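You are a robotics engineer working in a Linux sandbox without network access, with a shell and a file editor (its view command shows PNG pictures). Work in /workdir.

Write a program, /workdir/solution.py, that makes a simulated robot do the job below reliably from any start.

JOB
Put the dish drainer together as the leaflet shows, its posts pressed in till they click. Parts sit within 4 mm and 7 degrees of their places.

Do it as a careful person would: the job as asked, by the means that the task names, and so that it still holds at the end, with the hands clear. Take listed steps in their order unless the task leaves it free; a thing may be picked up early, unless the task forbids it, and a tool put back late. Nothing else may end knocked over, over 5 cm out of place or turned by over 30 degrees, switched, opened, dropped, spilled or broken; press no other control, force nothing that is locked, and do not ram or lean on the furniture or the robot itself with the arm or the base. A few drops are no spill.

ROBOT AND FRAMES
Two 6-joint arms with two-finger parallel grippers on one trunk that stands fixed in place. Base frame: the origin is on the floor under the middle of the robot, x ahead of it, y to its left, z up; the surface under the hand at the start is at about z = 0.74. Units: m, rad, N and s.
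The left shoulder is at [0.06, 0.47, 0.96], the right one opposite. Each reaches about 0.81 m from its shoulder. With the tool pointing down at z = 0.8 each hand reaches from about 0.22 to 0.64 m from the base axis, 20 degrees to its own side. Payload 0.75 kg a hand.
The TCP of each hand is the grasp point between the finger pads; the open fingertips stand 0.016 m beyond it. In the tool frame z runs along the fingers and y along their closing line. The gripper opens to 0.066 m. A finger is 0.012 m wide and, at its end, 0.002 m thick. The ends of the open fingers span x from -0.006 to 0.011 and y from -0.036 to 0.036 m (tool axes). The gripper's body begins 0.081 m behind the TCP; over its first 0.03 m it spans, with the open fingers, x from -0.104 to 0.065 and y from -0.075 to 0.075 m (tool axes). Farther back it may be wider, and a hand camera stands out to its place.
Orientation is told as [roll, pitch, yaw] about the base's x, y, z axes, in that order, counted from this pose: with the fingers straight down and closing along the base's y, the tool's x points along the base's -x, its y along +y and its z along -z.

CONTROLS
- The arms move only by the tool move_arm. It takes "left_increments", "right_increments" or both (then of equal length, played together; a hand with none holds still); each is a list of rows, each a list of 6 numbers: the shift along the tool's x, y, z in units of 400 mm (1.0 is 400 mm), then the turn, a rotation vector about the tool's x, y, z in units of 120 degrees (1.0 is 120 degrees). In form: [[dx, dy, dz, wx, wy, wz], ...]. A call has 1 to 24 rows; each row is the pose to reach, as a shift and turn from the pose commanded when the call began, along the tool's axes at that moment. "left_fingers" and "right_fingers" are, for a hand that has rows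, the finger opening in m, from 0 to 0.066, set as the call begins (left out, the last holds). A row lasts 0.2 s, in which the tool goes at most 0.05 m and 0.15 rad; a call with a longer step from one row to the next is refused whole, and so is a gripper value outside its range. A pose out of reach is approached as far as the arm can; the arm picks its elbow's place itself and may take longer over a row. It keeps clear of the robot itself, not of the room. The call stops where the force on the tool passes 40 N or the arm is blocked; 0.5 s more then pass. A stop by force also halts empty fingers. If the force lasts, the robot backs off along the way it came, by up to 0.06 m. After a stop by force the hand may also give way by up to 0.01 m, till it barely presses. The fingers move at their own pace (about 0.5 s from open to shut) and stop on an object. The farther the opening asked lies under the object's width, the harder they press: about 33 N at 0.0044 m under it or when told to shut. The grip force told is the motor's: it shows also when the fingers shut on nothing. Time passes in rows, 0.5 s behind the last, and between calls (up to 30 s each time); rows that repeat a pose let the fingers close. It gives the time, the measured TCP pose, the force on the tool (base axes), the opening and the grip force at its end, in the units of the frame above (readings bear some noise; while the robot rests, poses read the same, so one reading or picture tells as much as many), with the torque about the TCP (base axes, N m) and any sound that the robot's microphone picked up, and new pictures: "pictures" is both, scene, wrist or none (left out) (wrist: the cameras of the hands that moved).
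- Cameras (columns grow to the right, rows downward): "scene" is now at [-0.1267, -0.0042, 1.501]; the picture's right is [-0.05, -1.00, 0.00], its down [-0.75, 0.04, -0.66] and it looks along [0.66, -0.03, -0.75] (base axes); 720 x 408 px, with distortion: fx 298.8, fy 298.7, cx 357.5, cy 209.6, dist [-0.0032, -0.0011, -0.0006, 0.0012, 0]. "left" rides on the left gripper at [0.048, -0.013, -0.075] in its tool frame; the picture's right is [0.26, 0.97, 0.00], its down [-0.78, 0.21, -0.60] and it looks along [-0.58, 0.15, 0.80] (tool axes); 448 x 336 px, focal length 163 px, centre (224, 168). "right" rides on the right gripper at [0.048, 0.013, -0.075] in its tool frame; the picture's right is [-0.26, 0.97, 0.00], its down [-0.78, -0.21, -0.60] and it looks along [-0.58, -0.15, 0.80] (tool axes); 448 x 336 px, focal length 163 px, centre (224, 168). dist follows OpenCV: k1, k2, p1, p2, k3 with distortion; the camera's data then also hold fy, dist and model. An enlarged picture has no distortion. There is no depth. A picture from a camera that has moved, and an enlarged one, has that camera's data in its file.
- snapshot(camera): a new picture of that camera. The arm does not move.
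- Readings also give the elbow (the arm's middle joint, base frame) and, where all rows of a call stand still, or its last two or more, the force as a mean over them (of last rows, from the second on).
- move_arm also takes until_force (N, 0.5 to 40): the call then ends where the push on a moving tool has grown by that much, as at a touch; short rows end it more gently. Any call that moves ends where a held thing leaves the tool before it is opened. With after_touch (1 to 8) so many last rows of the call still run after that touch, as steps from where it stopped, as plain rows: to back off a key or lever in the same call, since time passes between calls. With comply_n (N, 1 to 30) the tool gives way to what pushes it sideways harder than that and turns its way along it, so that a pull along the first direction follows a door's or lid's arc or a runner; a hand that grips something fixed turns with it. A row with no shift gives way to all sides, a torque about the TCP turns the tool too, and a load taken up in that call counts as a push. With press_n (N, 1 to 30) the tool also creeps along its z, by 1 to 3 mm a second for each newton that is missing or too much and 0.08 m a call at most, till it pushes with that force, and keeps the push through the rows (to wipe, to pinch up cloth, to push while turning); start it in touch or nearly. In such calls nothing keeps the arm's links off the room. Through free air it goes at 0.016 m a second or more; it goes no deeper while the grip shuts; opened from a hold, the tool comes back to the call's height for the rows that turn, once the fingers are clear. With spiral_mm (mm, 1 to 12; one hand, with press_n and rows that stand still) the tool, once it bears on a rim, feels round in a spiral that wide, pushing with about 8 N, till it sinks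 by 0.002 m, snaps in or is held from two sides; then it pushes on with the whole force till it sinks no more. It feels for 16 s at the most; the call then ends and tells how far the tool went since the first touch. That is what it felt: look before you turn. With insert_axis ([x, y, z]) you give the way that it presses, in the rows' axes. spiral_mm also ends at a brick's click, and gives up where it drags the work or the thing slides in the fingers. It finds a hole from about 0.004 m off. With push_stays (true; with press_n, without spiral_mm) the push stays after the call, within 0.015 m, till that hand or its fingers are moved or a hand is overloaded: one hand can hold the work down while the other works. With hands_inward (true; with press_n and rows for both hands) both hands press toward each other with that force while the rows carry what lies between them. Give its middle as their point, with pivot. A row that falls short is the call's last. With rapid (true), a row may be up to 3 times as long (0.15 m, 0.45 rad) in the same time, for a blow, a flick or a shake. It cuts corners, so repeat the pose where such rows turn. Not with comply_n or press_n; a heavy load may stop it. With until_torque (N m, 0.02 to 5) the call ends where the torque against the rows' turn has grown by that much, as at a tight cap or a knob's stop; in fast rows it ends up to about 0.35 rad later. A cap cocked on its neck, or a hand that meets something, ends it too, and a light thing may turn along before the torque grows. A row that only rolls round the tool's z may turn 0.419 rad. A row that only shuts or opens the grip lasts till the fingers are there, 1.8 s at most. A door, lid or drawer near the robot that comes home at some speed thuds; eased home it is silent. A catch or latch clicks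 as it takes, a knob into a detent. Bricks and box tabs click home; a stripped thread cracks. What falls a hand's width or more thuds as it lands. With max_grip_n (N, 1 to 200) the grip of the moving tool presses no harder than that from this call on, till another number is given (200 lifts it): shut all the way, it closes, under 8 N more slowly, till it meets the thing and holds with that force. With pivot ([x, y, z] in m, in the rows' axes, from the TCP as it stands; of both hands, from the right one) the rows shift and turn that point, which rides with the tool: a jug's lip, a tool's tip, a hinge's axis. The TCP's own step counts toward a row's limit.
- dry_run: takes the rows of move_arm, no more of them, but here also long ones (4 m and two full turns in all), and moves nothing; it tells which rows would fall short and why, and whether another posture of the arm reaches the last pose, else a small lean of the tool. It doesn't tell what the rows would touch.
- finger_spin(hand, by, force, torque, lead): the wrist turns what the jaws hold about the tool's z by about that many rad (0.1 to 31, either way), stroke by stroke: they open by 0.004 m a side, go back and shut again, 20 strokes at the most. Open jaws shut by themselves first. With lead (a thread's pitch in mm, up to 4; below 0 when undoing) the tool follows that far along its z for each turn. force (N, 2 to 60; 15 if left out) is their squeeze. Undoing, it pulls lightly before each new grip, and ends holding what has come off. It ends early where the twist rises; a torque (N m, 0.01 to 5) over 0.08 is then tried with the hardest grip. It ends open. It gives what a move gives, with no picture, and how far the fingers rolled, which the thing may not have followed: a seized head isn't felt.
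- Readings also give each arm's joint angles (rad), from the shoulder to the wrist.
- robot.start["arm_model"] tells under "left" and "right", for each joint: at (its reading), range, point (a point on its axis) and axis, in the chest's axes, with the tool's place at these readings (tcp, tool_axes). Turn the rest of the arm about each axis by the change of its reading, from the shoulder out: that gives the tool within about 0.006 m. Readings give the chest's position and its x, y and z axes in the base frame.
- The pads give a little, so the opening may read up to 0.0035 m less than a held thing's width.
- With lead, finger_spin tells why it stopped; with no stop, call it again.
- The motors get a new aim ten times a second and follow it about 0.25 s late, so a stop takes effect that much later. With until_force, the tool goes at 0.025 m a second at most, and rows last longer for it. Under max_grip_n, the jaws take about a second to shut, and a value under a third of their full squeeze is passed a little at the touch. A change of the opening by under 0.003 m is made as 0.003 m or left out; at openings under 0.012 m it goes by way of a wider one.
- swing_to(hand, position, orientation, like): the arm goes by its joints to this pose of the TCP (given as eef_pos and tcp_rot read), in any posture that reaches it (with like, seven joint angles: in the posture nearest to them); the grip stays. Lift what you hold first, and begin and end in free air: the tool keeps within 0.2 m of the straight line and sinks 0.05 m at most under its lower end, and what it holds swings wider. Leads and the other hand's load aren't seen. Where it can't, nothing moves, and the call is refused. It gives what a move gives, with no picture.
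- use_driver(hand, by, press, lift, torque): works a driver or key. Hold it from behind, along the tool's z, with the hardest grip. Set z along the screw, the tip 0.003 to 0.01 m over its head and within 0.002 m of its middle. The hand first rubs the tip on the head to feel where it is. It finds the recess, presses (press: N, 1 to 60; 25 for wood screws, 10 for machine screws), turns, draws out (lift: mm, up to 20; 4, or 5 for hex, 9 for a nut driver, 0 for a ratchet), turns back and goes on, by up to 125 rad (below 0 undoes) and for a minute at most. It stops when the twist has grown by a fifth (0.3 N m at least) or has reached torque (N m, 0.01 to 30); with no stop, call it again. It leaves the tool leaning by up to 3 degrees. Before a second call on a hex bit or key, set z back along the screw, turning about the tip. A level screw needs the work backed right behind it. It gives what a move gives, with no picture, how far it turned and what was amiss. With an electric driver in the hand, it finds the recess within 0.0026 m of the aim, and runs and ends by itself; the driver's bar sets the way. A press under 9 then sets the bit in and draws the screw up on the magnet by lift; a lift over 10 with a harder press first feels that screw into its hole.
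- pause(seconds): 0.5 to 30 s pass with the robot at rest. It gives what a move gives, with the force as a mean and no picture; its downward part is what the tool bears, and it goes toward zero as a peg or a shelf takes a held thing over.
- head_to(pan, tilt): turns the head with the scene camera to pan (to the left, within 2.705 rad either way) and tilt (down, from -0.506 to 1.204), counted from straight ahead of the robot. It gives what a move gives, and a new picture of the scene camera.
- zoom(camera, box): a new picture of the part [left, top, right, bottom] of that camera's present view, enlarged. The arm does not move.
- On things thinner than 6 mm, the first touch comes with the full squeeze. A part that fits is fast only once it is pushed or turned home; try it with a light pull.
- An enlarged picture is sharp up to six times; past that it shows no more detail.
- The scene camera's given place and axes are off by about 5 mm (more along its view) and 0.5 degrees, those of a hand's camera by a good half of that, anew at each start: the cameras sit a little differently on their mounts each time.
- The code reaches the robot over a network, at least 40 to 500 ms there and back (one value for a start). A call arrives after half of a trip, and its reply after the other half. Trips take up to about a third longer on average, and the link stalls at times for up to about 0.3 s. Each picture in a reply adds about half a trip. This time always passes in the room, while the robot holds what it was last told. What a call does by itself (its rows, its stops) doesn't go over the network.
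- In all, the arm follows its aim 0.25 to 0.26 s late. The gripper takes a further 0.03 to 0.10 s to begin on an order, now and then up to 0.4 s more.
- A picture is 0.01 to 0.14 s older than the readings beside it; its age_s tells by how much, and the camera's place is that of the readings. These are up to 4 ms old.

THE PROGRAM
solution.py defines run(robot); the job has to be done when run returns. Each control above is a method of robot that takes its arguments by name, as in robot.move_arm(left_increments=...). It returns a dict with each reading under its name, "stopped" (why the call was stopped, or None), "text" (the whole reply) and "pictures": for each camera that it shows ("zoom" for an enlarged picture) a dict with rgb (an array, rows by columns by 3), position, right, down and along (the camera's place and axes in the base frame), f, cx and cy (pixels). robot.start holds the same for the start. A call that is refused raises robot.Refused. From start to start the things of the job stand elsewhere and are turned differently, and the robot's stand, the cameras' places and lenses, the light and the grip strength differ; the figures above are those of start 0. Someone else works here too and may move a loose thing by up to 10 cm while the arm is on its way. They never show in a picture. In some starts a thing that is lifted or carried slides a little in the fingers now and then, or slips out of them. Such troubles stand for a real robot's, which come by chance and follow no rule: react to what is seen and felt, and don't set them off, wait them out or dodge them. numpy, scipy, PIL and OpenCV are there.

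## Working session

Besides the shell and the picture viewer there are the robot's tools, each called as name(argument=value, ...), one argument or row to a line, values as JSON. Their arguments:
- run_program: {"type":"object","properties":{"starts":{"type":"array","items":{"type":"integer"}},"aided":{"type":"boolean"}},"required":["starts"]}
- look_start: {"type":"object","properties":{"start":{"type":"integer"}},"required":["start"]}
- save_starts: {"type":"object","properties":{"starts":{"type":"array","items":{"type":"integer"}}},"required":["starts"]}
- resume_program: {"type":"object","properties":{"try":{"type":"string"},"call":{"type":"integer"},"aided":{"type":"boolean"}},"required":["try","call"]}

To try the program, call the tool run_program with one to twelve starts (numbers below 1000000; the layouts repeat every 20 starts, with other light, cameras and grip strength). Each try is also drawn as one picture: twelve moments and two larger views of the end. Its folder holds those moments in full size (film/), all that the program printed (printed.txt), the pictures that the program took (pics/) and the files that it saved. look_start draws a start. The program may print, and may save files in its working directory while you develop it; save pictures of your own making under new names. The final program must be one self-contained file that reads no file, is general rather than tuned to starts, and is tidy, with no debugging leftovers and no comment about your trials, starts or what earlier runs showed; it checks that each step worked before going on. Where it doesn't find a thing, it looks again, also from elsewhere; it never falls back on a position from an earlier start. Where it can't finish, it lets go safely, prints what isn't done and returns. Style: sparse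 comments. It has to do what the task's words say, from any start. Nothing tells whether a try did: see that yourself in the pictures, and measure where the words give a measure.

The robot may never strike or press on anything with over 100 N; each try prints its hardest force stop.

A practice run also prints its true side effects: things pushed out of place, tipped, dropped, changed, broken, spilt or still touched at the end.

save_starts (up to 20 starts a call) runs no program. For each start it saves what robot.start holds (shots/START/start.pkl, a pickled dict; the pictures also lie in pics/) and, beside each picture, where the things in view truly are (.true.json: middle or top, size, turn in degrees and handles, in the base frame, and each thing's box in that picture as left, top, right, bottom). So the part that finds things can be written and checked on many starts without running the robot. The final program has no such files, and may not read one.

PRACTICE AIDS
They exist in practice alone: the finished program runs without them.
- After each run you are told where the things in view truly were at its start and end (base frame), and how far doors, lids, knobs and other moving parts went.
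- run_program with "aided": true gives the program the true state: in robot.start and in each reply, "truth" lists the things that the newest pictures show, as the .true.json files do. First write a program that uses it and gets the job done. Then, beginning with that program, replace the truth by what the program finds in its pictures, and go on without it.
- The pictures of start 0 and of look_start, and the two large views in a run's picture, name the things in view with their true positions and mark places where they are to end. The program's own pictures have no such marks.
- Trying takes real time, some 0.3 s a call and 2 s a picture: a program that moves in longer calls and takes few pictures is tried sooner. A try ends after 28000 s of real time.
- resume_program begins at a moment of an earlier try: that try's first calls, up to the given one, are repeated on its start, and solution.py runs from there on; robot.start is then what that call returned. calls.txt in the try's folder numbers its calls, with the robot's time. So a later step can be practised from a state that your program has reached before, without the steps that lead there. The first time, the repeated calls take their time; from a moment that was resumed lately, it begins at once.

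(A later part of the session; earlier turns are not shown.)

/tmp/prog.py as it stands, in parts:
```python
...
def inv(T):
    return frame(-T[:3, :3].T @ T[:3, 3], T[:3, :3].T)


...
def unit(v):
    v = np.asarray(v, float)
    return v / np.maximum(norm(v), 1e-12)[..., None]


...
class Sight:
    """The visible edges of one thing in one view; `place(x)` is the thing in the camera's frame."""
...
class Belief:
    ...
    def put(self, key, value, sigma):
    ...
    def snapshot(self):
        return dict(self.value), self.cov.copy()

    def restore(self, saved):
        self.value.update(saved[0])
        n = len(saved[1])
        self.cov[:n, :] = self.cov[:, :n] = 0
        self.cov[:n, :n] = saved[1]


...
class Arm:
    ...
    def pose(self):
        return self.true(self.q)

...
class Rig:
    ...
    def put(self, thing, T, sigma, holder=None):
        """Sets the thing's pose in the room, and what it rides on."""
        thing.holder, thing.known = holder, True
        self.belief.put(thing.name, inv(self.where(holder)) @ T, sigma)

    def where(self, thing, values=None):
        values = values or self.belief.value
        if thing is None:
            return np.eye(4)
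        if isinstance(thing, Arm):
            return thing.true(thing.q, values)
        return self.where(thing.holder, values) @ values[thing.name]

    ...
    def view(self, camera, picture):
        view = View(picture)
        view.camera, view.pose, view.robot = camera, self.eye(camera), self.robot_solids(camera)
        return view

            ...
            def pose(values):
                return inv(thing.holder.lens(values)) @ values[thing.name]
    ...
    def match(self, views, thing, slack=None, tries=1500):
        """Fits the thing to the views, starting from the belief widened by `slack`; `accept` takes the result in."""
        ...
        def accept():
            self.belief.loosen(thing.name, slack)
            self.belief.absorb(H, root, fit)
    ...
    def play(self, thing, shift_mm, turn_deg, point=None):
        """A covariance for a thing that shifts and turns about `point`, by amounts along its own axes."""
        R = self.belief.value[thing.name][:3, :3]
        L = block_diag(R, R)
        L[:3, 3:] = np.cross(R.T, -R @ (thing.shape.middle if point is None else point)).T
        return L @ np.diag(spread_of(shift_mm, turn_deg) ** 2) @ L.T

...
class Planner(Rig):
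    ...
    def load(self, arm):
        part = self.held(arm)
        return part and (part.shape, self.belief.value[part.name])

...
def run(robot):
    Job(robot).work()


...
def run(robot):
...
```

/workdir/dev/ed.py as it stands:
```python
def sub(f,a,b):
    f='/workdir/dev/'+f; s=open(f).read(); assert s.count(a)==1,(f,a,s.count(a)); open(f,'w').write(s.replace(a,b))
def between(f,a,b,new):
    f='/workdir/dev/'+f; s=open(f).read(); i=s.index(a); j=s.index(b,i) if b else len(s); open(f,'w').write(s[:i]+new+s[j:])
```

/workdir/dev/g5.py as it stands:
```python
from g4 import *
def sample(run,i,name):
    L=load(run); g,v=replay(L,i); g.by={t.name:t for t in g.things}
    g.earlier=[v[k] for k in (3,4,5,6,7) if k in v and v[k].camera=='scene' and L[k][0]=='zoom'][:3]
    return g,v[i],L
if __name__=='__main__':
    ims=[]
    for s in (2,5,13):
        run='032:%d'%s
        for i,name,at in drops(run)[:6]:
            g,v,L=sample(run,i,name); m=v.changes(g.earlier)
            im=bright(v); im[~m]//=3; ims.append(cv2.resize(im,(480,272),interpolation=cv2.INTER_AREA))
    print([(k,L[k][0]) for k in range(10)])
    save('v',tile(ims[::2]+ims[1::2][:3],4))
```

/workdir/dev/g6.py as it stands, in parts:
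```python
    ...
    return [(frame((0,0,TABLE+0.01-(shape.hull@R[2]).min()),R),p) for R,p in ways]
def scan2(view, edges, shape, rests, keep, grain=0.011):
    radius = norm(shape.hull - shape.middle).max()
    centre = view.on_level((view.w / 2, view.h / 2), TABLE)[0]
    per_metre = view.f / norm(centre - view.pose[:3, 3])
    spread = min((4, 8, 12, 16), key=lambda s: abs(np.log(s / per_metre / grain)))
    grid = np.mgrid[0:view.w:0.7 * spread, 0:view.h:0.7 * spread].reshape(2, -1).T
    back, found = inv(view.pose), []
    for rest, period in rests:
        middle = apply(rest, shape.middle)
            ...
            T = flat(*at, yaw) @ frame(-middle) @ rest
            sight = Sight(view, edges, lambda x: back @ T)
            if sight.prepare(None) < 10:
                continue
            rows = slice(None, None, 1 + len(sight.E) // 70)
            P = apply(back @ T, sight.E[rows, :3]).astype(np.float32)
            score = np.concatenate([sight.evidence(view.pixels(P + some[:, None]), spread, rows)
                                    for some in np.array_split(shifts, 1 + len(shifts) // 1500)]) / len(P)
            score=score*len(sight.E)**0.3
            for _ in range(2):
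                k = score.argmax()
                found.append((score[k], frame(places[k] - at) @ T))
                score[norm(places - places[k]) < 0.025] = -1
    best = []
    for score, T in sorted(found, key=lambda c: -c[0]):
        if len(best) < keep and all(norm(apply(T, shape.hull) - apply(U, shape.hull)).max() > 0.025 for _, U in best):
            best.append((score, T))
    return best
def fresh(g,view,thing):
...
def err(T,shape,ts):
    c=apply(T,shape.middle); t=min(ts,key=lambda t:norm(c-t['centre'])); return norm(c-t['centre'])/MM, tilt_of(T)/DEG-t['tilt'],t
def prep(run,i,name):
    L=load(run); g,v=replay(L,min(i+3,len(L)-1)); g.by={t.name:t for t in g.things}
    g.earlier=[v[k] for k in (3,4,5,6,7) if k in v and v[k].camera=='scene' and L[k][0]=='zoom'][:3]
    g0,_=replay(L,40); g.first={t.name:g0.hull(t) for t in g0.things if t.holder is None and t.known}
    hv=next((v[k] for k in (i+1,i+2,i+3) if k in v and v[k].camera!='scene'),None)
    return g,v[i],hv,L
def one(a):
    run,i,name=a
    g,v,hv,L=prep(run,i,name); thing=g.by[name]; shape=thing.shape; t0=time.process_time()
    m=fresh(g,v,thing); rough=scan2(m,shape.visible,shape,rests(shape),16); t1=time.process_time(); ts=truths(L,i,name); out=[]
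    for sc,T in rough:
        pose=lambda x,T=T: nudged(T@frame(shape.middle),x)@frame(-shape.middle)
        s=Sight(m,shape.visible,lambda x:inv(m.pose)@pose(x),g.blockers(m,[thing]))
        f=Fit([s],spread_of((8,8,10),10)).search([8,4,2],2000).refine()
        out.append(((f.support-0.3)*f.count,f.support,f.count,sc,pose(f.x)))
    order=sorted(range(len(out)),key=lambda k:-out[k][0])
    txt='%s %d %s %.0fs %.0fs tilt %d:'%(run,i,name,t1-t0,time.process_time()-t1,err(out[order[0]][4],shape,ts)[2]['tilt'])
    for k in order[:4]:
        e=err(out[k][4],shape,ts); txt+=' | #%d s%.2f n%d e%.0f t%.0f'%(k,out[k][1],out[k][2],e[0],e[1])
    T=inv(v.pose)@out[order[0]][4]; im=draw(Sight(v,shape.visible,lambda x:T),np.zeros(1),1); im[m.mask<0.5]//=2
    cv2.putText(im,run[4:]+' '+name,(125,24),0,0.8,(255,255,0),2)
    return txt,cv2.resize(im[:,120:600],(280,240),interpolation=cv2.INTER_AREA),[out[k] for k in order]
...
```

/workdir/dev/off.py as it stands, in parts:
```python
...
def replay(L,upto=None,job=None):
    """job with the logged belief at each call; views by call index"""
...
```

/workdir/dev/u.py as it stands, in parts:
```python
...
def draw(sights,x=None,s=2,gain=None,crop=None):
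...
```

View /workdir/pics/v.png

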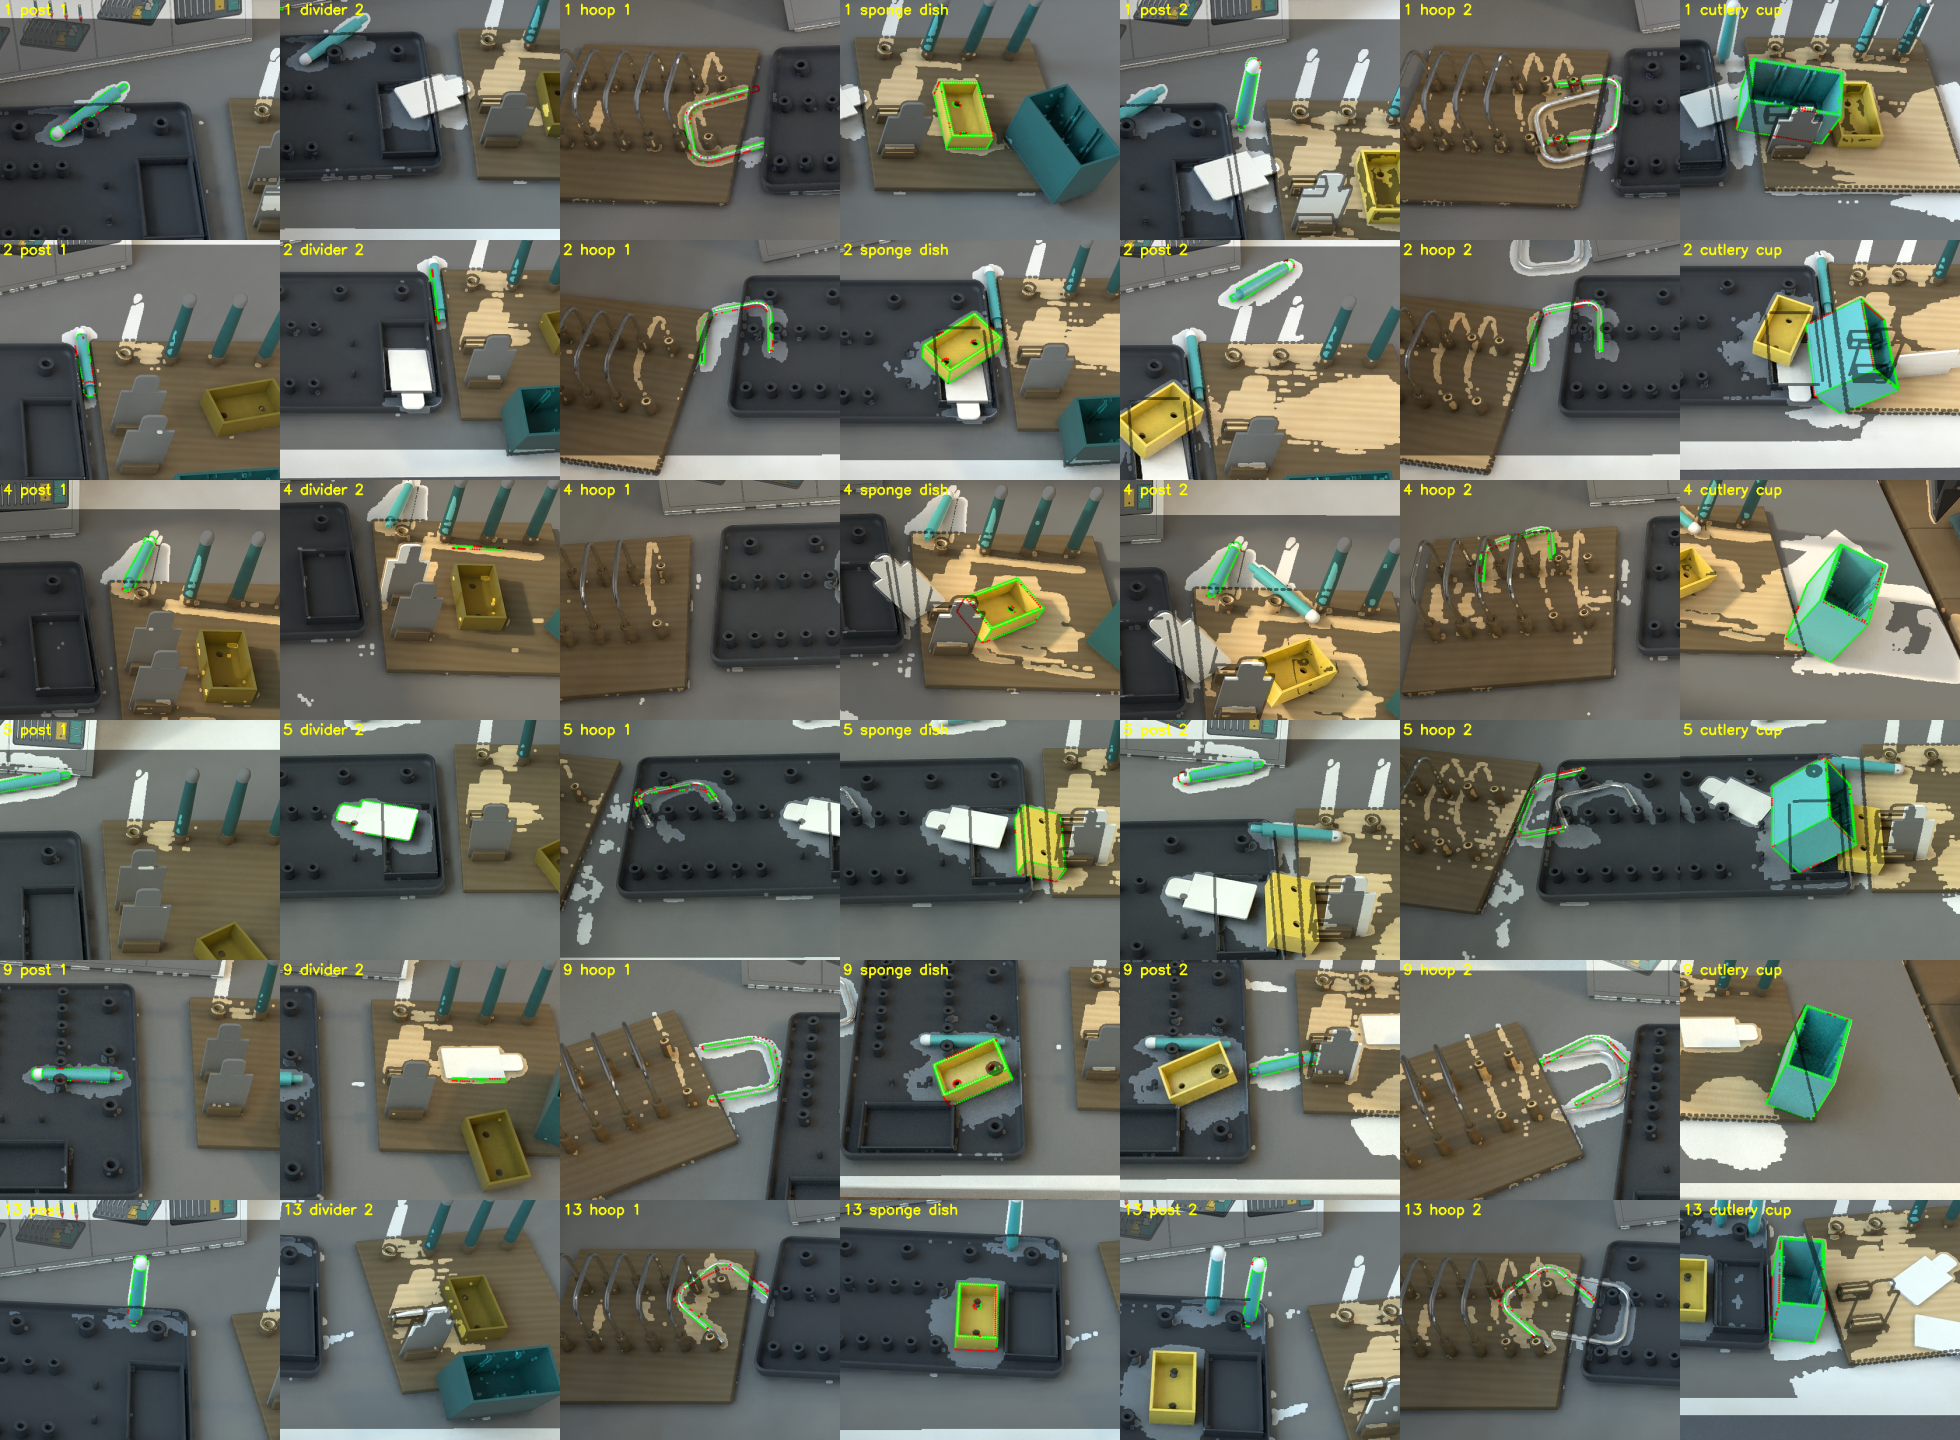

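```bash
cd /workdir/dev; python - <<'E'
from ed import *
sub('g6.py',"            score=score*len(sight.E)**0.3\n","            score=score*distinct(sight).sum()**0.6\n")
sub('g6.py',"def scan2(","""def distinct(s):
    cells=np.round(s.uv*s.depth.mean()/s.view.f/0.004).astype(int)@(1,10000)
    _,k,n=np.unique(cells,return_inverse=True,return_counts=True)
    return 1/n[k]
def merit(f):
    return sum(((s.hits-0.35)*distinct(s)).sum() for s in f.sights if hasattr(s,'hits') and len(s.hits)==len(s.E) and len(s.E))
def scan2(""")
sub('g6.py',"out.append(((f.support-0.3)*f.count,","out.append((merit(f),")
between('g6.py',"    for k in order[:4]:","    T=inv(v.pose)","""    for k in order[:2]:
        e=err(out[k][4],shape,ts); txt+=' | #%d m%.0f s%.2f e%.0f t%.0f'%(k,out[k][0],out[k][1],e[0],e[1])
    two=[]; views=[m]+([fresh(g,hv,thing)] if hv else []); saved=g.belief.snapshot()
    for j,k in enumerate(order[:8]):
        T=out[k][4]; ray=unit(T[:3,3]-v.pose[:3,3]); g.put(thing,T,np.zeros(6))
        cov=g.play(thing,3,7); cov[:3,:3]+=np.outer(ray,ray)*0.018**2
        f=g.match(views,thing,cov,4000); f.accept(); 
        f=g.match(views,thing,g.play(thing,2,3),1500); f.accept(); two.append((merit(f),f.support,j,g.where(thing))); g.belief.restore(saved)
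    two.sort(key=lambda c:-c[0]); txt+=' ||'
    for c in two[:3]:
        e=err(c[3],shape,ts); txt+=' | #%d m%.0f s%.2f e%.0f t%.0f'%(c[2],c[0],c[1],e[0],e[1])
""")
sub('g6.py',"T=inv(v.pose)@out[order[0]][4];","T=inv(v.pose)@two[0][3];")
sub('g6.py',"txt='%s %d %s %.0fs %.0fs tilt %d:'%(run,i,name,t1-t0,time.process_time()-t1,","txt='%s %s %d:'%(run[4:],name[:7],")
E
time OMP_NUM_THREADS=1 OPENBLAS_NUM_THREADS=1 python g6.py | sort -k2,2 -s
```

```text
1 cutlery 12: | #0 m86 s0.83 e4 t0 | #1 m86 s0.83 e4 t0 || | #0 m63 s0.55 e5 t0 | #2 m57 s0.54 e8 t-0 | #3 m55 s0.52 e5 t0
2 cutlery 48: | #2 m55 s0.67 e3 t1 | #3 m53 s0.66 e3 t1 || | #4 m36 s0.56 e4 t83 | #6 m35 s0.56 e4 t83 | #5 m34 s0.55 e4 t83
4 cutlery 7: | #11 m90 s0.84 e6 t1 | #12 m87 s0.91 e7 t165 || | #3 m127 s0.69 e4 t1 | #0 m126 s0.69 e5 t1 | #4 m121 s0.69 e4 t1
5 cutlery 54: | #14 m71 s0.79 e3 t1 | #7 m71 s0.78 e4 t1 || | #5 m67 s0.76 e5 t1 | #2 m67 s0.76 e5 t1 | #0 m67 s0.76 e4 t1
9 cutlery 0: | #0 m76 s0.85 e11 t0 | #14 m75 s0.85 e12 t0 || | #4 m50 s0.52 e17 t0 | #0 m47 s0.52 e17 t0 | #6 m43 s0.53 e15 t178
13 cutlery 0: | #1 m65 s0.72 e7 t0 | #14 m64 s0.72 e7 t0 || | #1 m56 s0.67 e7 t0 | #0 m56 s0.67 e7 t0 | #2 m36 s0.57 e9 t178
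1 divider 100: | #0 m30 s0.93 e237 t-34 | #1 m29 s0.93 e264 t-35 || | #0 m29 s0.94 e240 t-35 | #1 m29 s0.94 e267 t-37 | #2 m29 s0.94 e273 t-34
2 divider 78: | #5 m36 s0.96 e3 t1 | #8 m35 s0.96 e3 t0 || | #1 m38 s0.96 e2 t0 | #0 m37 s0.96 e2 t0 | #2 m22 s0.77 e43 t86
4 divider 3: | #2 m11 s0.63 e264 t109 | #0 m10 s0.59 e270 t114 || | #2 m28 s0.58 e124 t97 | #3 m17 s0.49 e126 t110 | #4 m12 s0.45 e118 t64
5 divider 93: | #10 m37 s0.87 e5 t-1 | #3 m34 s0.86 e7 t-1 || | #1 m38 s0.87 e4 t-0 | #3 m37 s0.86 e3 t-0 | #2 m37 s0.86 e3 t-0
9 divider 90: | #9 m35 s0.85 e27 t-1 | #15 m31 s0.81 e49 t-24 || | #0 m26 s0.53 e25 t-0 | #7 m21 s0.58 e18 t-18 | #1 m19 s0.54 e24 t-26
13 divider 32: | #15 m7 s0.64 e246 t37 | #4 m7 s0.64 e253 t80 || | #4 m15 s0.61 e42 t29 | #3 m10 s0.52 e19 t14 | #7 m8 s0.45 e49 t103
1 hoop 1 90: | #4 m35 s0.65 e28 t4 | #1 m35 s0.64 e22 t4 || | #3 m47 s0.67 e62 t-9 | #2 m39 s0.60 e62 t-8 | #6 m38 s0.59 e73 t-10
1 hoop 2 83: | #1 m36 s0.77 e6 t-1 | #0 m34 s0.72 e4 t2 || | #4 m42 s0.64 e54 t-7 | #2 m22 s0.46 e6 t2 | #0 m19 s0.55 e16 t-3
2 hoop 1 88: | #3 m31 s0.68 e5 t3 | #4 m31 s0.71 e7 t3 || | #3 m24 s0.53 e7 t3 | #5 m16 s0.51 e40 t-68 | #1 m12 s0.46 e9 t3
2 hoop 2 88: | #6 m32 s0.70 e13 t2 | #1 m31 s0.70 e13 t2 || | #3 m38 s0.73 e18 t8 | #1 m34 s0.61 e5 t3 | #2 m33 s0.66 e18 t8
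4 hoop 1 90: | #3 m13 s0.62 e64 t-5 | #13 m13 s0.67 e87 t-19 || | #1 m14 s0.79 e79 t-19 | #0 m9 s0.51 e58 t-4 | #2 m8 s0.54 e89 t-20
4 hoop 2 105: | #2 m21 s0.75 e7 t4 | #5 m6 s0.57 e21 t-18 || | #4 m16 s0.47 e155 t-8 | #0 m16 s0.58 e11 t7 | #5 m12 s0.50 e196 t36
5 hoop 1 109: | #14 m17 s0.53 e216 t-10 | #12 m16 s0.47 e217 t-8 || | #2 m16 s0.52 e217 t-10 | #0 m16 s0.52 e216 t-10 | #6 m14 s0.47 e212 t-8
5 hoop 2 116: | #0 m40 s0.72 e9 t-1 | #3 m33 s0.70 e8 t-1 || | #1 m33 s0.51 e1 t-1 | #0 m32 s0.49 e10 t0 | #5 m24 s0.54 e5 t1
9 hoop 1 96: | #10 m55 s0.82 e10 t-2 | #2 m54 s0.81 e11 t-2 || | #3 m56 s0.61 e8 t-2 | #1 m56 s0.59 e6 t-2 | #2 m55 s0.61 e8 t-2
9 hoop 2 98: | #11 m45 s0.75 e14 t-3 | #3 m44 s0.72 e16 t-16 || | #2 m58 s0.61 e14 t0 | #3 m58 s0.59 e31 t-7 | #4 m47 s0.53 e30 t-15
13 hoop 1 68: | #14 m24 s0.50 e45 t-5 | #11 m23 s0.54 e50 t34 || | #5 m32 s0.49 e41 t4 | #0 m31 s0.47 e43 t-4 | #2 m31 s0.49 e18 t0
13 hoop 2 68: | #13 m32 s0.64 e5 t13 | #8 m29 s0.60 e8 t14 || | #6 m42 s0.54 e7 t7 | #0 m41 s0.54 e12 t14 | #2 m40 s0.51 e18 t4
1 post 1 101: | #15 m22 s0.75 e3 t2 | #2 m21 s0.75 e10 t-0 || | #0 m25 s0.76 e2 t2 | #7 m24 s0.75 e11 t1 | #2 m23 s0.75 e3 t2
1 post 2 1: | #9 m25 s0.90 e11 t-1 | #0 m20 s0.72 e8 t1 || | #1 m22 s0.71 e4 t1 | #2 m19 s0.70 e3 t2 | #0 m18 s0.63 e3 t0
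2 post 1 90: | #4 m10 s0.58 e23 t-11 | #0 m9 s0.54 e15 t-3 || | #2 m-2 s0.34 e91 t-76 | #1 m-2 s0.35 e7 t-4 | #4 m-3 s0.34 e39 t1
2 post 2 90: | #0 m28 s0.86 e9 t-3 | #8 m27 s0.87 e38 t-1 || | #3 m18 s0.54 e54 t-57 | #1 m15 s0.50 e36 t-2 | #5 m14 s0.53 e82 t-58
4 post 1 98: | #1 m26 s0.87 e3 t-4 | #12 m23 s0.85 e23 t-3 || | #1 m11 s0.54 e11 t-3 | #3 m10 s0.50 e39 t-87 | #0 m10 s0.51 e7 t-4
4 post 2 90: | #6 m29 s0.89 e4 t2 | #7 m26 s0.81 e22 t-1 || | #1 m24 s0.54 e17 t1 | #0 m16 s0.48 e8 t3 | #3 m11 s0.45 e10 t3
5 post 1 90: | #5 m30 s0.85 e15 t-0 | #2 m28 s0.85 e4 t2 || | #1 m33 s0.87 e7 t5 | #4 m30 s0.85 e24 t18 | #2 m30 s0.85 e18 t18
5 post 2 98: | #2 m31 s0.88 e18 t0 | #3 m29 s0.85 e12 t0 || | #0 m30 s0.86 e15 t-2 | #2 m29 s0.84 e24 t18 | #1 m28 s0.85 e2 t3
9 post 1 90: | #2 m17 s0.68 e35 t7 | #14 m12 s0.58 e4 t0 || | #0 m19 s0.70 e36 t7 | #1 m16 s0.64 e18 t3 | #2 m14 s0.59 e30 t-11
9 post 2 80: | #3 m24 s0.90 e5 t11 | #12 m21 s0.79 e35 t-35 || | #2 m25 s0.94 e10 t-8 | #3 m23 s0.78 e30 t-35 | #1 m21 s0.78 e24 t-34
13 post 1 1: | #0 m24 s0.87 e5 t-0 | #8 m22 s0.87 e6 t-0 || | #2 m23 s0.80 e11 t88 | #0 m23 s0.87 e5 t-0 | #1 m21 s0.87 e6 t-0
13 post 2 0: | #9 m22 s0.84 e9 t0 | #0 m21 s0.83 e6 t0 || | #0 m23 s0.85 e8 t0 | #2 m22 s0.82 e7 t1 | #1 m21 s0.83 e6 t0
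1 sponge  0: | #10 m64 s0.74 e4 t1 | #13 m57 s0.72 e4 t1 || | #3 m24 s0.48 e10 t1 | #0 m22 s0.45 e10 t1 | #1 m21 s0.44 e8 t1
2 sponge  0: | #10 m76 s0.83 e8 t1 | #11 m76 s0.84 e2 t1 || | #4 m76 s0.77 e1 t1 | #7 m75 s0.77 e2 t1 | #5 m75 s0.84 e2 t1
4 sponge  12: | #11 m58 s0.83 e8 t-1 | #0 m58 s0.82 e8 t-1 || | #1 m21 s0.46 e6 t-1 | #2 m17 s0.45 e6 t0 | #0 m15 s0.45 e7 t0
5 sponge  162: | #10 m43 s0.80 e12 t-2 | #11 m40 s0.78 e15 t-2 || | #1 m40 s0.78 e15 t-2 | #0 m40 s0.78 e15 t-2 | #3 m21 s0.50 e15 t-142
9 sponge  15: | #0 m62 s0.79 e9 t1 | #13 m60 s0.80 e11 t1 || | #0 m63 s0.79 e9 t1 | #2 m63 s0.79 e9 t1 | #1 m63 s0.79 e9 t1
13 sponge  0: | #13 m48 s0.94 e19 t176 | #12 m45 s0.93 e20 t176 || | #2 m60 s0.97 e9 t1 | #0 m49 s0.96 e16 t176 | #1 m49 s0.96 e16 t176
real	3m23.529s
user	6m37.:00s
sys	0m1.489s
```

```bash
cd /workdir/dev; python - <<'E'
from ed import *
sub('g6.py',"L=load(run); g,v=replay(L,min(i+3,len(L)-1));","L=load(run); g,v=replay(L,next((k for k in range(i+1,min(i+5,len(L))) if L[k][0]=='zoom' and L[k][1]['camera']!='scene'),i));")
sub('g6.py',"for k in (i+1,i+2,i+3) if","for k in (i+1,i+2,i+3,i+4) if")
sub('g6.py',"    T=inv(v.pose)@two[0][3]; im=draw(Sight(v,shape.visible,lambda x:T),np.zeros(1),1); im[m.mask<0.5]//=2\n","    v=hv or v; T=inv(v.pose)@two[0][3]; im=draw(Sight(v,shape.visible,lambda x:T),np.zeros(1),1); im=np.pad(cv2.resize(im,(480,411)),((0,0),(120,120),(0,0)))\n")
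sub('g6.py',"for k in order[:2]:","for k in order[:1]:")
sub('g6.py',"for c in two[:3]:","for c in two[:2]:")
E
time OMP_NUM_THREADS=1 OPENBLAS_NUM_THREADS=1 python g6.py | sort -k2,2 -s
```

```text
1 cutlery 12: | #0 m86 s0.83 e4 t0 || | #6 m139 s0.76 e8 t-0 | #5 m139 s0.76 e8 t-0
2 cutlery 48: | #11 m55 s0.66 e4 t1 || | #0 m128 s0.69 e4 t0 | #1 m128 s0.69 e4 t0
4 cutlery 7: | #11 m90 s0.84 e6 t1 || | #3 m156 s0.82 e8 t0 | #6 m155 s0.83 e9 t0
5 cutlery 54: | #14 m72 s0.78 e3 t1 || | #5 m156 s0.76 e5 t1 | #1 m155 s0.76 e5 t1
9 cutlery 0: | #0 m76 s0.85 e11 t0 || | #3 m170 s0.86 e10 t0 | #1 m170 s0.86 e11 t0
13 cutlery 0: | #1 m65 s0.72 e7 t0 || | #3 m155 s0.76 e3 t0 | #7 m155 s0.76 e5 t0
1 divider 100: | #0 m30 s0.93 e237 t-34 || | #5 m46 s0.86 e235 t13 | #3 m45 s0.84 e269 t12
2 divider 78: | #8 m35 s0.96 e3 t0 || | #1 m77 s0.93 e3 t0 | #0 m74 s0.92 e3 t0
4 divider 3: | #2 m12 s0.65 e265 t109 || | #4 m22 s0.53 e135 t105 | #3 m17 s0.50 e132 t98
5 divider 93: | #10 m37 s0.87 e5 t-1 || | #2 m74 s0.90 e2 t0 | #0 m74 s0.90 e2 t0
9 divider 90: | #9 m36 s0.87 e21 t-0 || | #0 m89 s0.94 e7 t-0 | #5 m27 s0.73 e9 t-7
13 divider 32: | #4 m9 s0.66 e253 t80 || | #6 m7 s0.49 e14 t110 | #0 m7 s0.53 e253 t79
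1 hoop 1 90: | #4 m35 s0.65 e28 t4 || | #7 m63 s0.66 e4 t1 | #1 m57 s0.60 e10 t-0
1 hoop 2 83: | #1 m36 s0.77 e6 t-1 || | #0 m76 s0.74 e5 t-2 | #4 m74 s0.72 e2 t-1
2 hoop 1 88: | #4 m31 s0.71 e7 t3 || | #2 m62 s0.63 e6 t2 | #1 m60 s0.64 e6 t2
2 hoop 2 88: | #1 m33 s0.71 e13 t2 || | #1 m69 s0.67 e5 t3 | #2 m68 s0.70 e6 t2
4 hoop 1 90: | #13 m12 s0.66 e87 t-21 || | #1 m20 s0.49 e87 t4 | #2 m10 s0.43 e80 t-14
4 hoop 2 105: | #2 m24 s0.79 e5 t1 || | #0 m49 s0.73 e7 t6 | #2 m27 s0.71 e13 t9
5 hoop 1 109: | #14 m16 s0.53 e216 t-10 || | #2 m27 s0.66 e21 t6 | #4 m12 s0.39 e218 t-8
5 hoop 2 116: | #0 m34 s0.67 e9 t0 || | #0 m82 s0.72 e4 t-0 | #1 m71 s0.71 e9 t-0
9 hoop 1 96: | #10 m55 s0.82 e10 t-2 || | #2 m90 s0.73 e6 t-2 | #1 m87 s0.73 e6 t-2
9 hoop 2 98: | #11 m46 s0.75 e14 t-3 || | #3 m93 s0.76 e13 t-1 | #4 m87 s0.69 e15 t-14
13 hoop 1 68: | #3 m26 s0.53 e42 t-20 || | #5 m47 s0.56 e2 t-0 | #6 m44 s0.53 e22 t-0
13 hoop 2 68: | #5 m31 s0.62 e18 t1 || | #6 m65 s0.63 e6 t-0 | #0 m62 s0.62 e5 t-0
1 post 1 101: | #15 m22 s0.75 e3 t2 || | #2 m39 s0.69 e2 t1 | #0 m38 s0.69 e3 t1
1 post 2 1: | #9 m25 s0.90 e11 t-1 || | #0 m41 s0.85 e4 t0 | #2 m37 s0.70 e4 t1
2 post 1 90: | #4 m10 s0.58 e23 t-11 || | #3 m35 s0.66 e25 t4 | #7 m34 s0.64 e13 t-1
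2 post 2 90: | #0 m28 s0.86 e9 t-3 || | #1 m57 s0.84 e9 t-3 | #2 m56 s0.84 e8 t-3
4 post 1 98: | #1 m26 s0.87 e3 t-4 || | #1 m52 s0.83 e6 t-4 | #2 m46 s0.83 e25 t1
4 post 2 90: | #6 m29 s0.89 e4 t2 || | #2 m65 s0.89 e5 t2 | #1 m61 s0.89 e8 t3
5 post 1 90: | #5 m30 s0.85 e15 t-0 || | #1 m40 s0.88 e9 t5 | #0 m35 s0.87 e2 t3
5 post 2 98: | #2 m31 s0.88 e18 t0 || | #0 m68 s0.87 e4 t1 | #1 m62 s0.84 e4 t2
9 post 1 90: | #2 m17 s0.68 e35 t7 || | #0 m44 s0.77 e32 t4 | #1 m42 s0.71 e25 t2
9 post 2 80: | #3 m24 s0.90 e5 t11 || | #2 m42 s0.92 e8 t-7 | #6 m40 s0.72 e34 t3
13 post 1 1: | #0 m24 s0.87 e5 t-0 || | #1 m39 s0.82 e5 t-0 | #0 m36 s0.81 e6 t-0
13 post 2 0: | #9 m23 s0.85 e9 t0 || | #1 m32 s0.82 e12 t0 | #0 m32 s0.82 e10 t0
1 sponge  0: | #13 m59 s0.73 e4 t1 || | #3 m114 s0.80 e7 t1 | #2 m108 s0.80 e10 t1
2 sponge  0: | #11 m75 s0.84 e2 t1 || | #6 m133 s0.77 e2 t1 | #4 m133 s0.77 e2 t1
4 sponge  12: | #7 m58 s0.82 e8 t-1 || | #1 m116 s0.75 e7 t-2 | #3 m112 s0.73 e4 t-1
5 sponge  162: | #10 m42 s0.79 e12 t-2 || | #1 m75 s0.73 e13 t-2 | #0 m68 s0.73 e6 t-2
9 sponge  15: | #0 m62 s0.79 e9 t1 || | #1 m124 s0.78 e7 t1 | #3 m117 s0.76 e7 t1
13 sponge  0: | #15 m48 s0.96 e12 t176 || | #3 m129 s0.93 e9 t1 | #7 m128 s0.93 e8 t1
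real	3m36.120s
user	6m57.913s
sys	0m1.853s
```

View /workdir/pics/v.png

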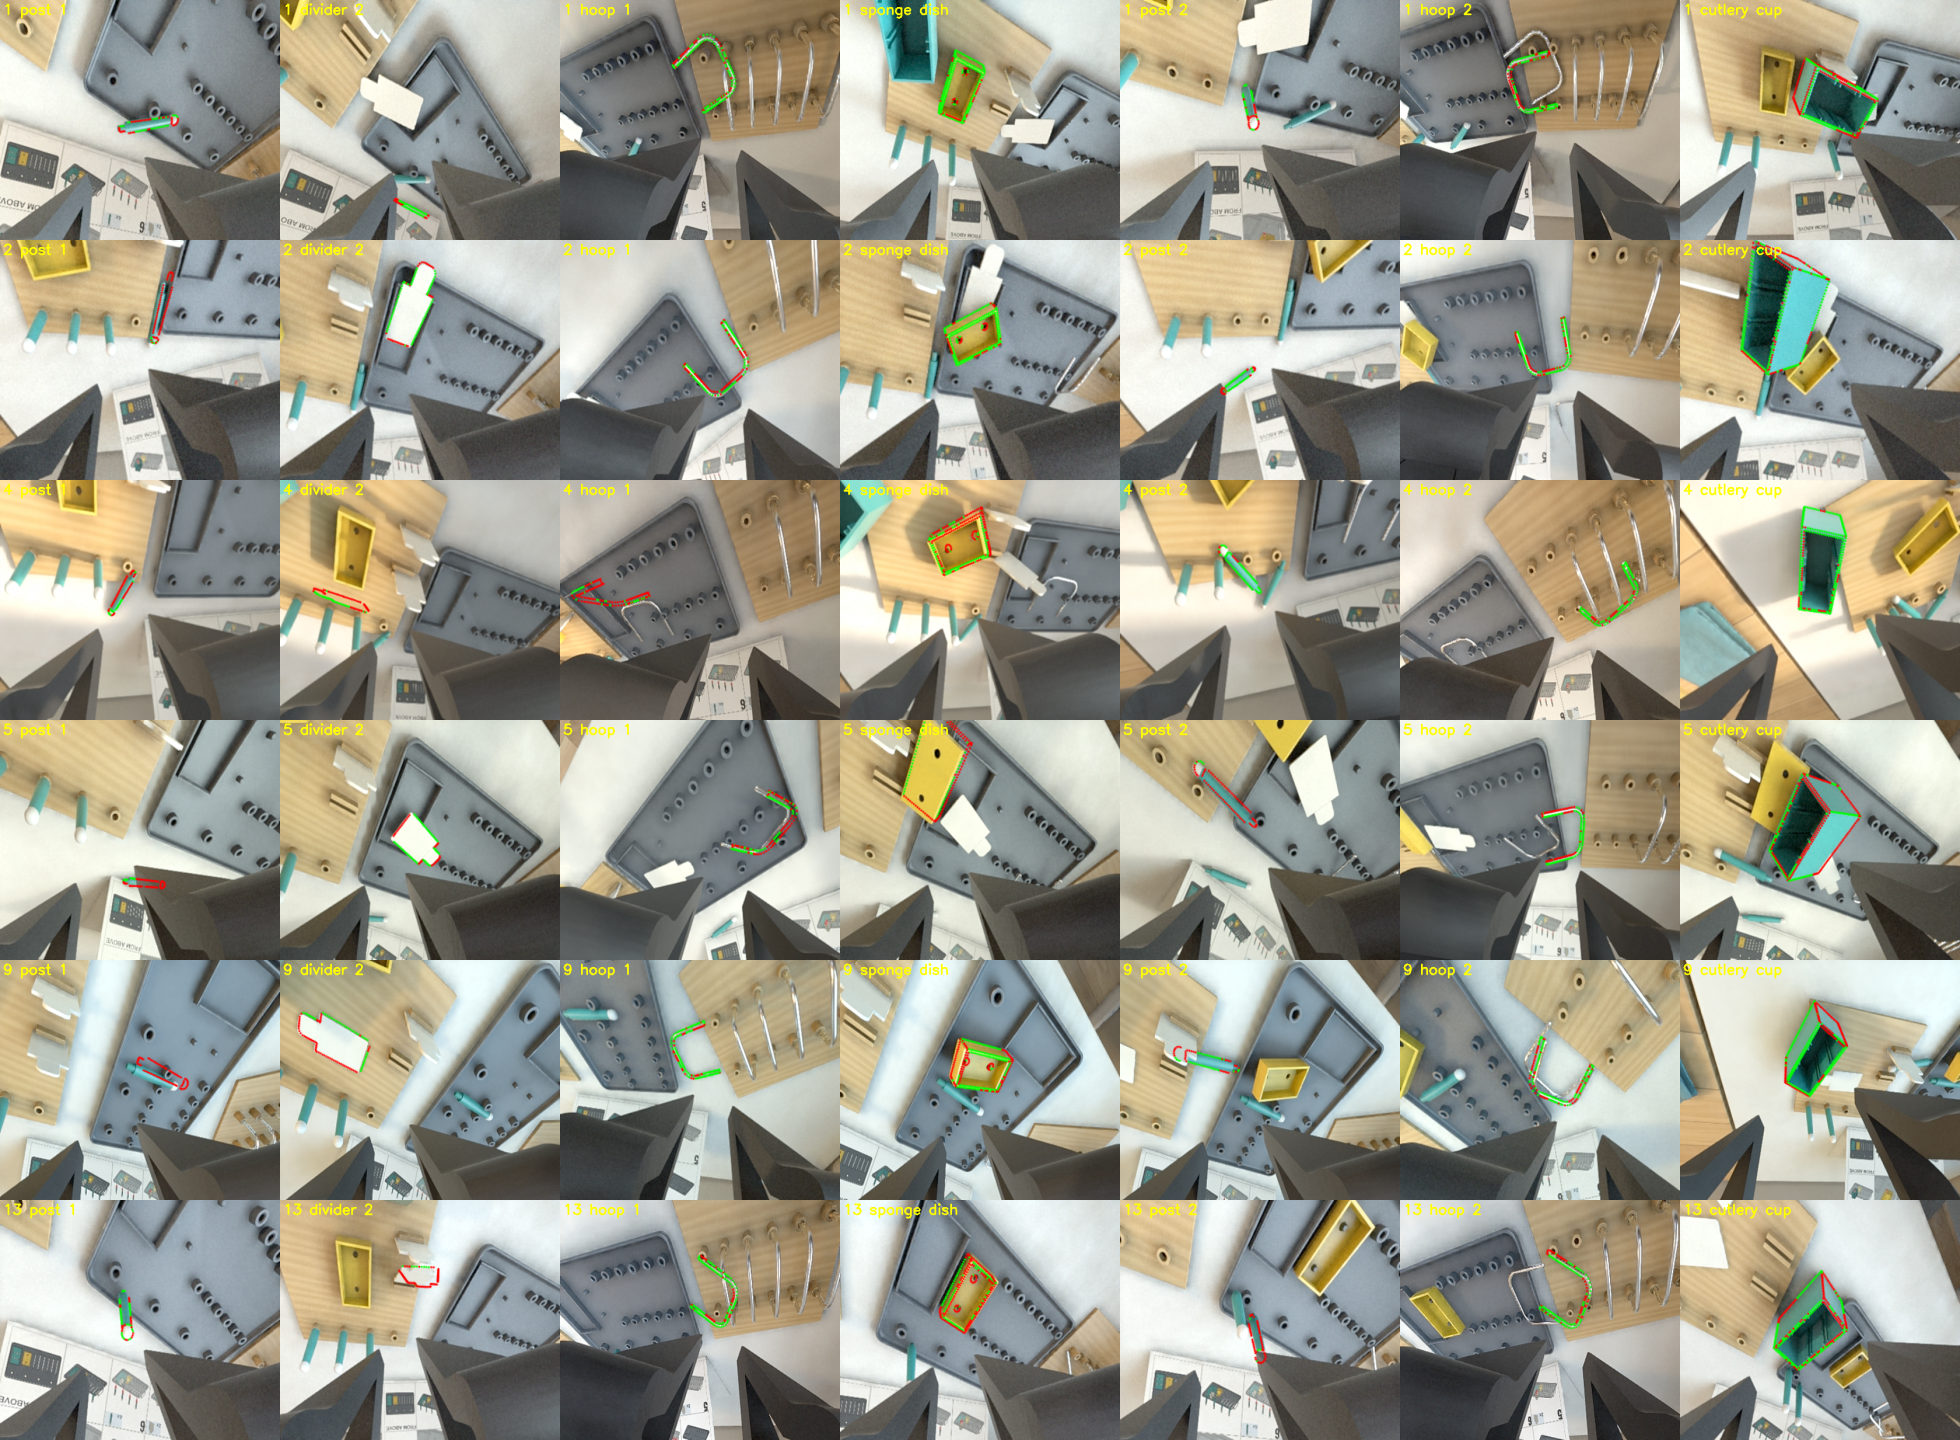

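```bash
cd /workdir/dev; mkdir -p old/v33; cp s[1-7]_*.py d_log.py b2.py old/v33/; (time python b2.py $(seq 0 19)) > /tmp/b2_old.txt 2>&1; cat /tmp/b2_old.txt | cut -c1-170
```

```text
0  h:L10 h:L30 h:L10 h:L10 h:L10 h:L10 s:R6w c:R12 d:R20 d:R10 p:R40>b p:L40 p:R40>b p:L40 p:R40 p:R25 5s
1  h:L10 h:L30 h:L30 h:L30 h:L10 h:L10 s:R0w c:R0 d:R0 d:R0 p:R40>b p:L10 p:R40 p:R20 p:R5 5s
2  h:L10 h:L30 h:L30 h:L10 h:L10 h:L10 s:R0w c:R0 d:R0 d:R0 p:R50 p:R30 p:R15 p:R0 5s
3  h:L10 h:L30 h:L30 h:L30 h:L10 h:L10 s:R0w c:R0 d:R0 d:R0 p:R45 p:R25 p:R5 p:R0 6s
4  h:L10 h:L30 h:L30 h:L30 h:L30 h:L30 s:R0w c:R0 d:R10 d:R0 p:R35>b p:L40 p:R50 p:R35 p:R20 7s
5  h:L10 h:L10 h:L10 h:L10 h:L10 h:L30 s:R12w c:R12 d:R20 d:R10 p:R25>b p:L30 p:R25>b p:L30 p:R40 p:R25 6s
6  h:L10 h:L30 h:L30 h:L30 h:L10 h:L10 s:R0w c:R0 d:R0 d:R0 p:R50 p:R30 p:R10 p:R0 5s
7  h:L30 h:L30 h:L10 h:L10 h:L10 h:L10 s:R6w>[0.26 0.  ] s:L6w c:R0>[0.26 0.  ] c:L0 d:L30 d:L30 p:L45 p:R35 p:R15 p:R0 8s
8  h:L10 h:L30 h:L30 h:L10 h:L10 h:L10 s:R0w c:R0 d:R0 d:R0 p:R35>b p:L10 p:R35 p:R20 p:R10 5s
9  h:L30 h:L30 h:L30 h:L30 h:L30 h:L10 s:R18w c:R24 d:R50 d:R30 p:R35 p:R20 p:R5 p:R0 5s
10  h:L30 h:L30 h:L30 h:L10 h:L10 h:L10 s:R6w c:R0 d:R20 d:R10 p:R40>b p:L50 p:R60 p:R40 p:R25 5s
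11  h:L10 h:L30 h:L30 h:L30 h:L30 h:L30 s:R0w c:R0 d:R0 d:R0 p:R45 p:R30 p:R15 p:R0 6s
12  h:L10 h:L30 h:L30 h:L30 h:L30 h:L10 s:R0w c:R0 d:R0 d:R0 p:R25>b p:L30 p:R40 p:R25 p:R10 6s
13  h:L10 h:L30 h:L30 h:L30 h:L30 h:L10 s:R0w c:R0 d:R0 d:R0 p:R40>b p:L15 p:R40 p:R20 p:R5 6s
14  h:L10 h:L30 h:L30 h:L10 h:L10 h:L10 s:R6w c:R0 d:R0 d:R0 p:R40>b p:L15 p:R40 p:R20 p:R5 5s
15  h:L10 h:L30 h:L30 h:L30 h:L30 h:L30 s:R0w c:R0 d:R10 d:R0 p:R35>b p:L40 p:R50 p:R35 p:R20 7s
16  h:L10 h:L30 h:L10 h:L10 h:L10 h:L10 s:R6w c:R0 d:R10 d:R0 p:R30>b p:L5 p:R50 p:R30 p:R15 5s
17  h:L10 h:L30 h:L30 h:L10 h:L10 h:L10 s:R0w c:R0 d:R0 d:R0 p:R40>b p:L15 p:R40 p:R20 p:R5 6s
18  h:L10 h:L30 h:L30 h:L30 h:L30 h:L10 s:R6w c:R0 d:R0 d:R0 p:R50 p:R30 p:R10 p:R0 6s
19  h:L10 h:L30 h:L30 h:L10 h:L10 h:L10 s:R0w c:R0 d:R10 d:R0 p:R30>b p:L40 p:R50 p:R35 p:R20 6s

real	1m58.704s
user	2m19.511s
sys	0m0.454s
```

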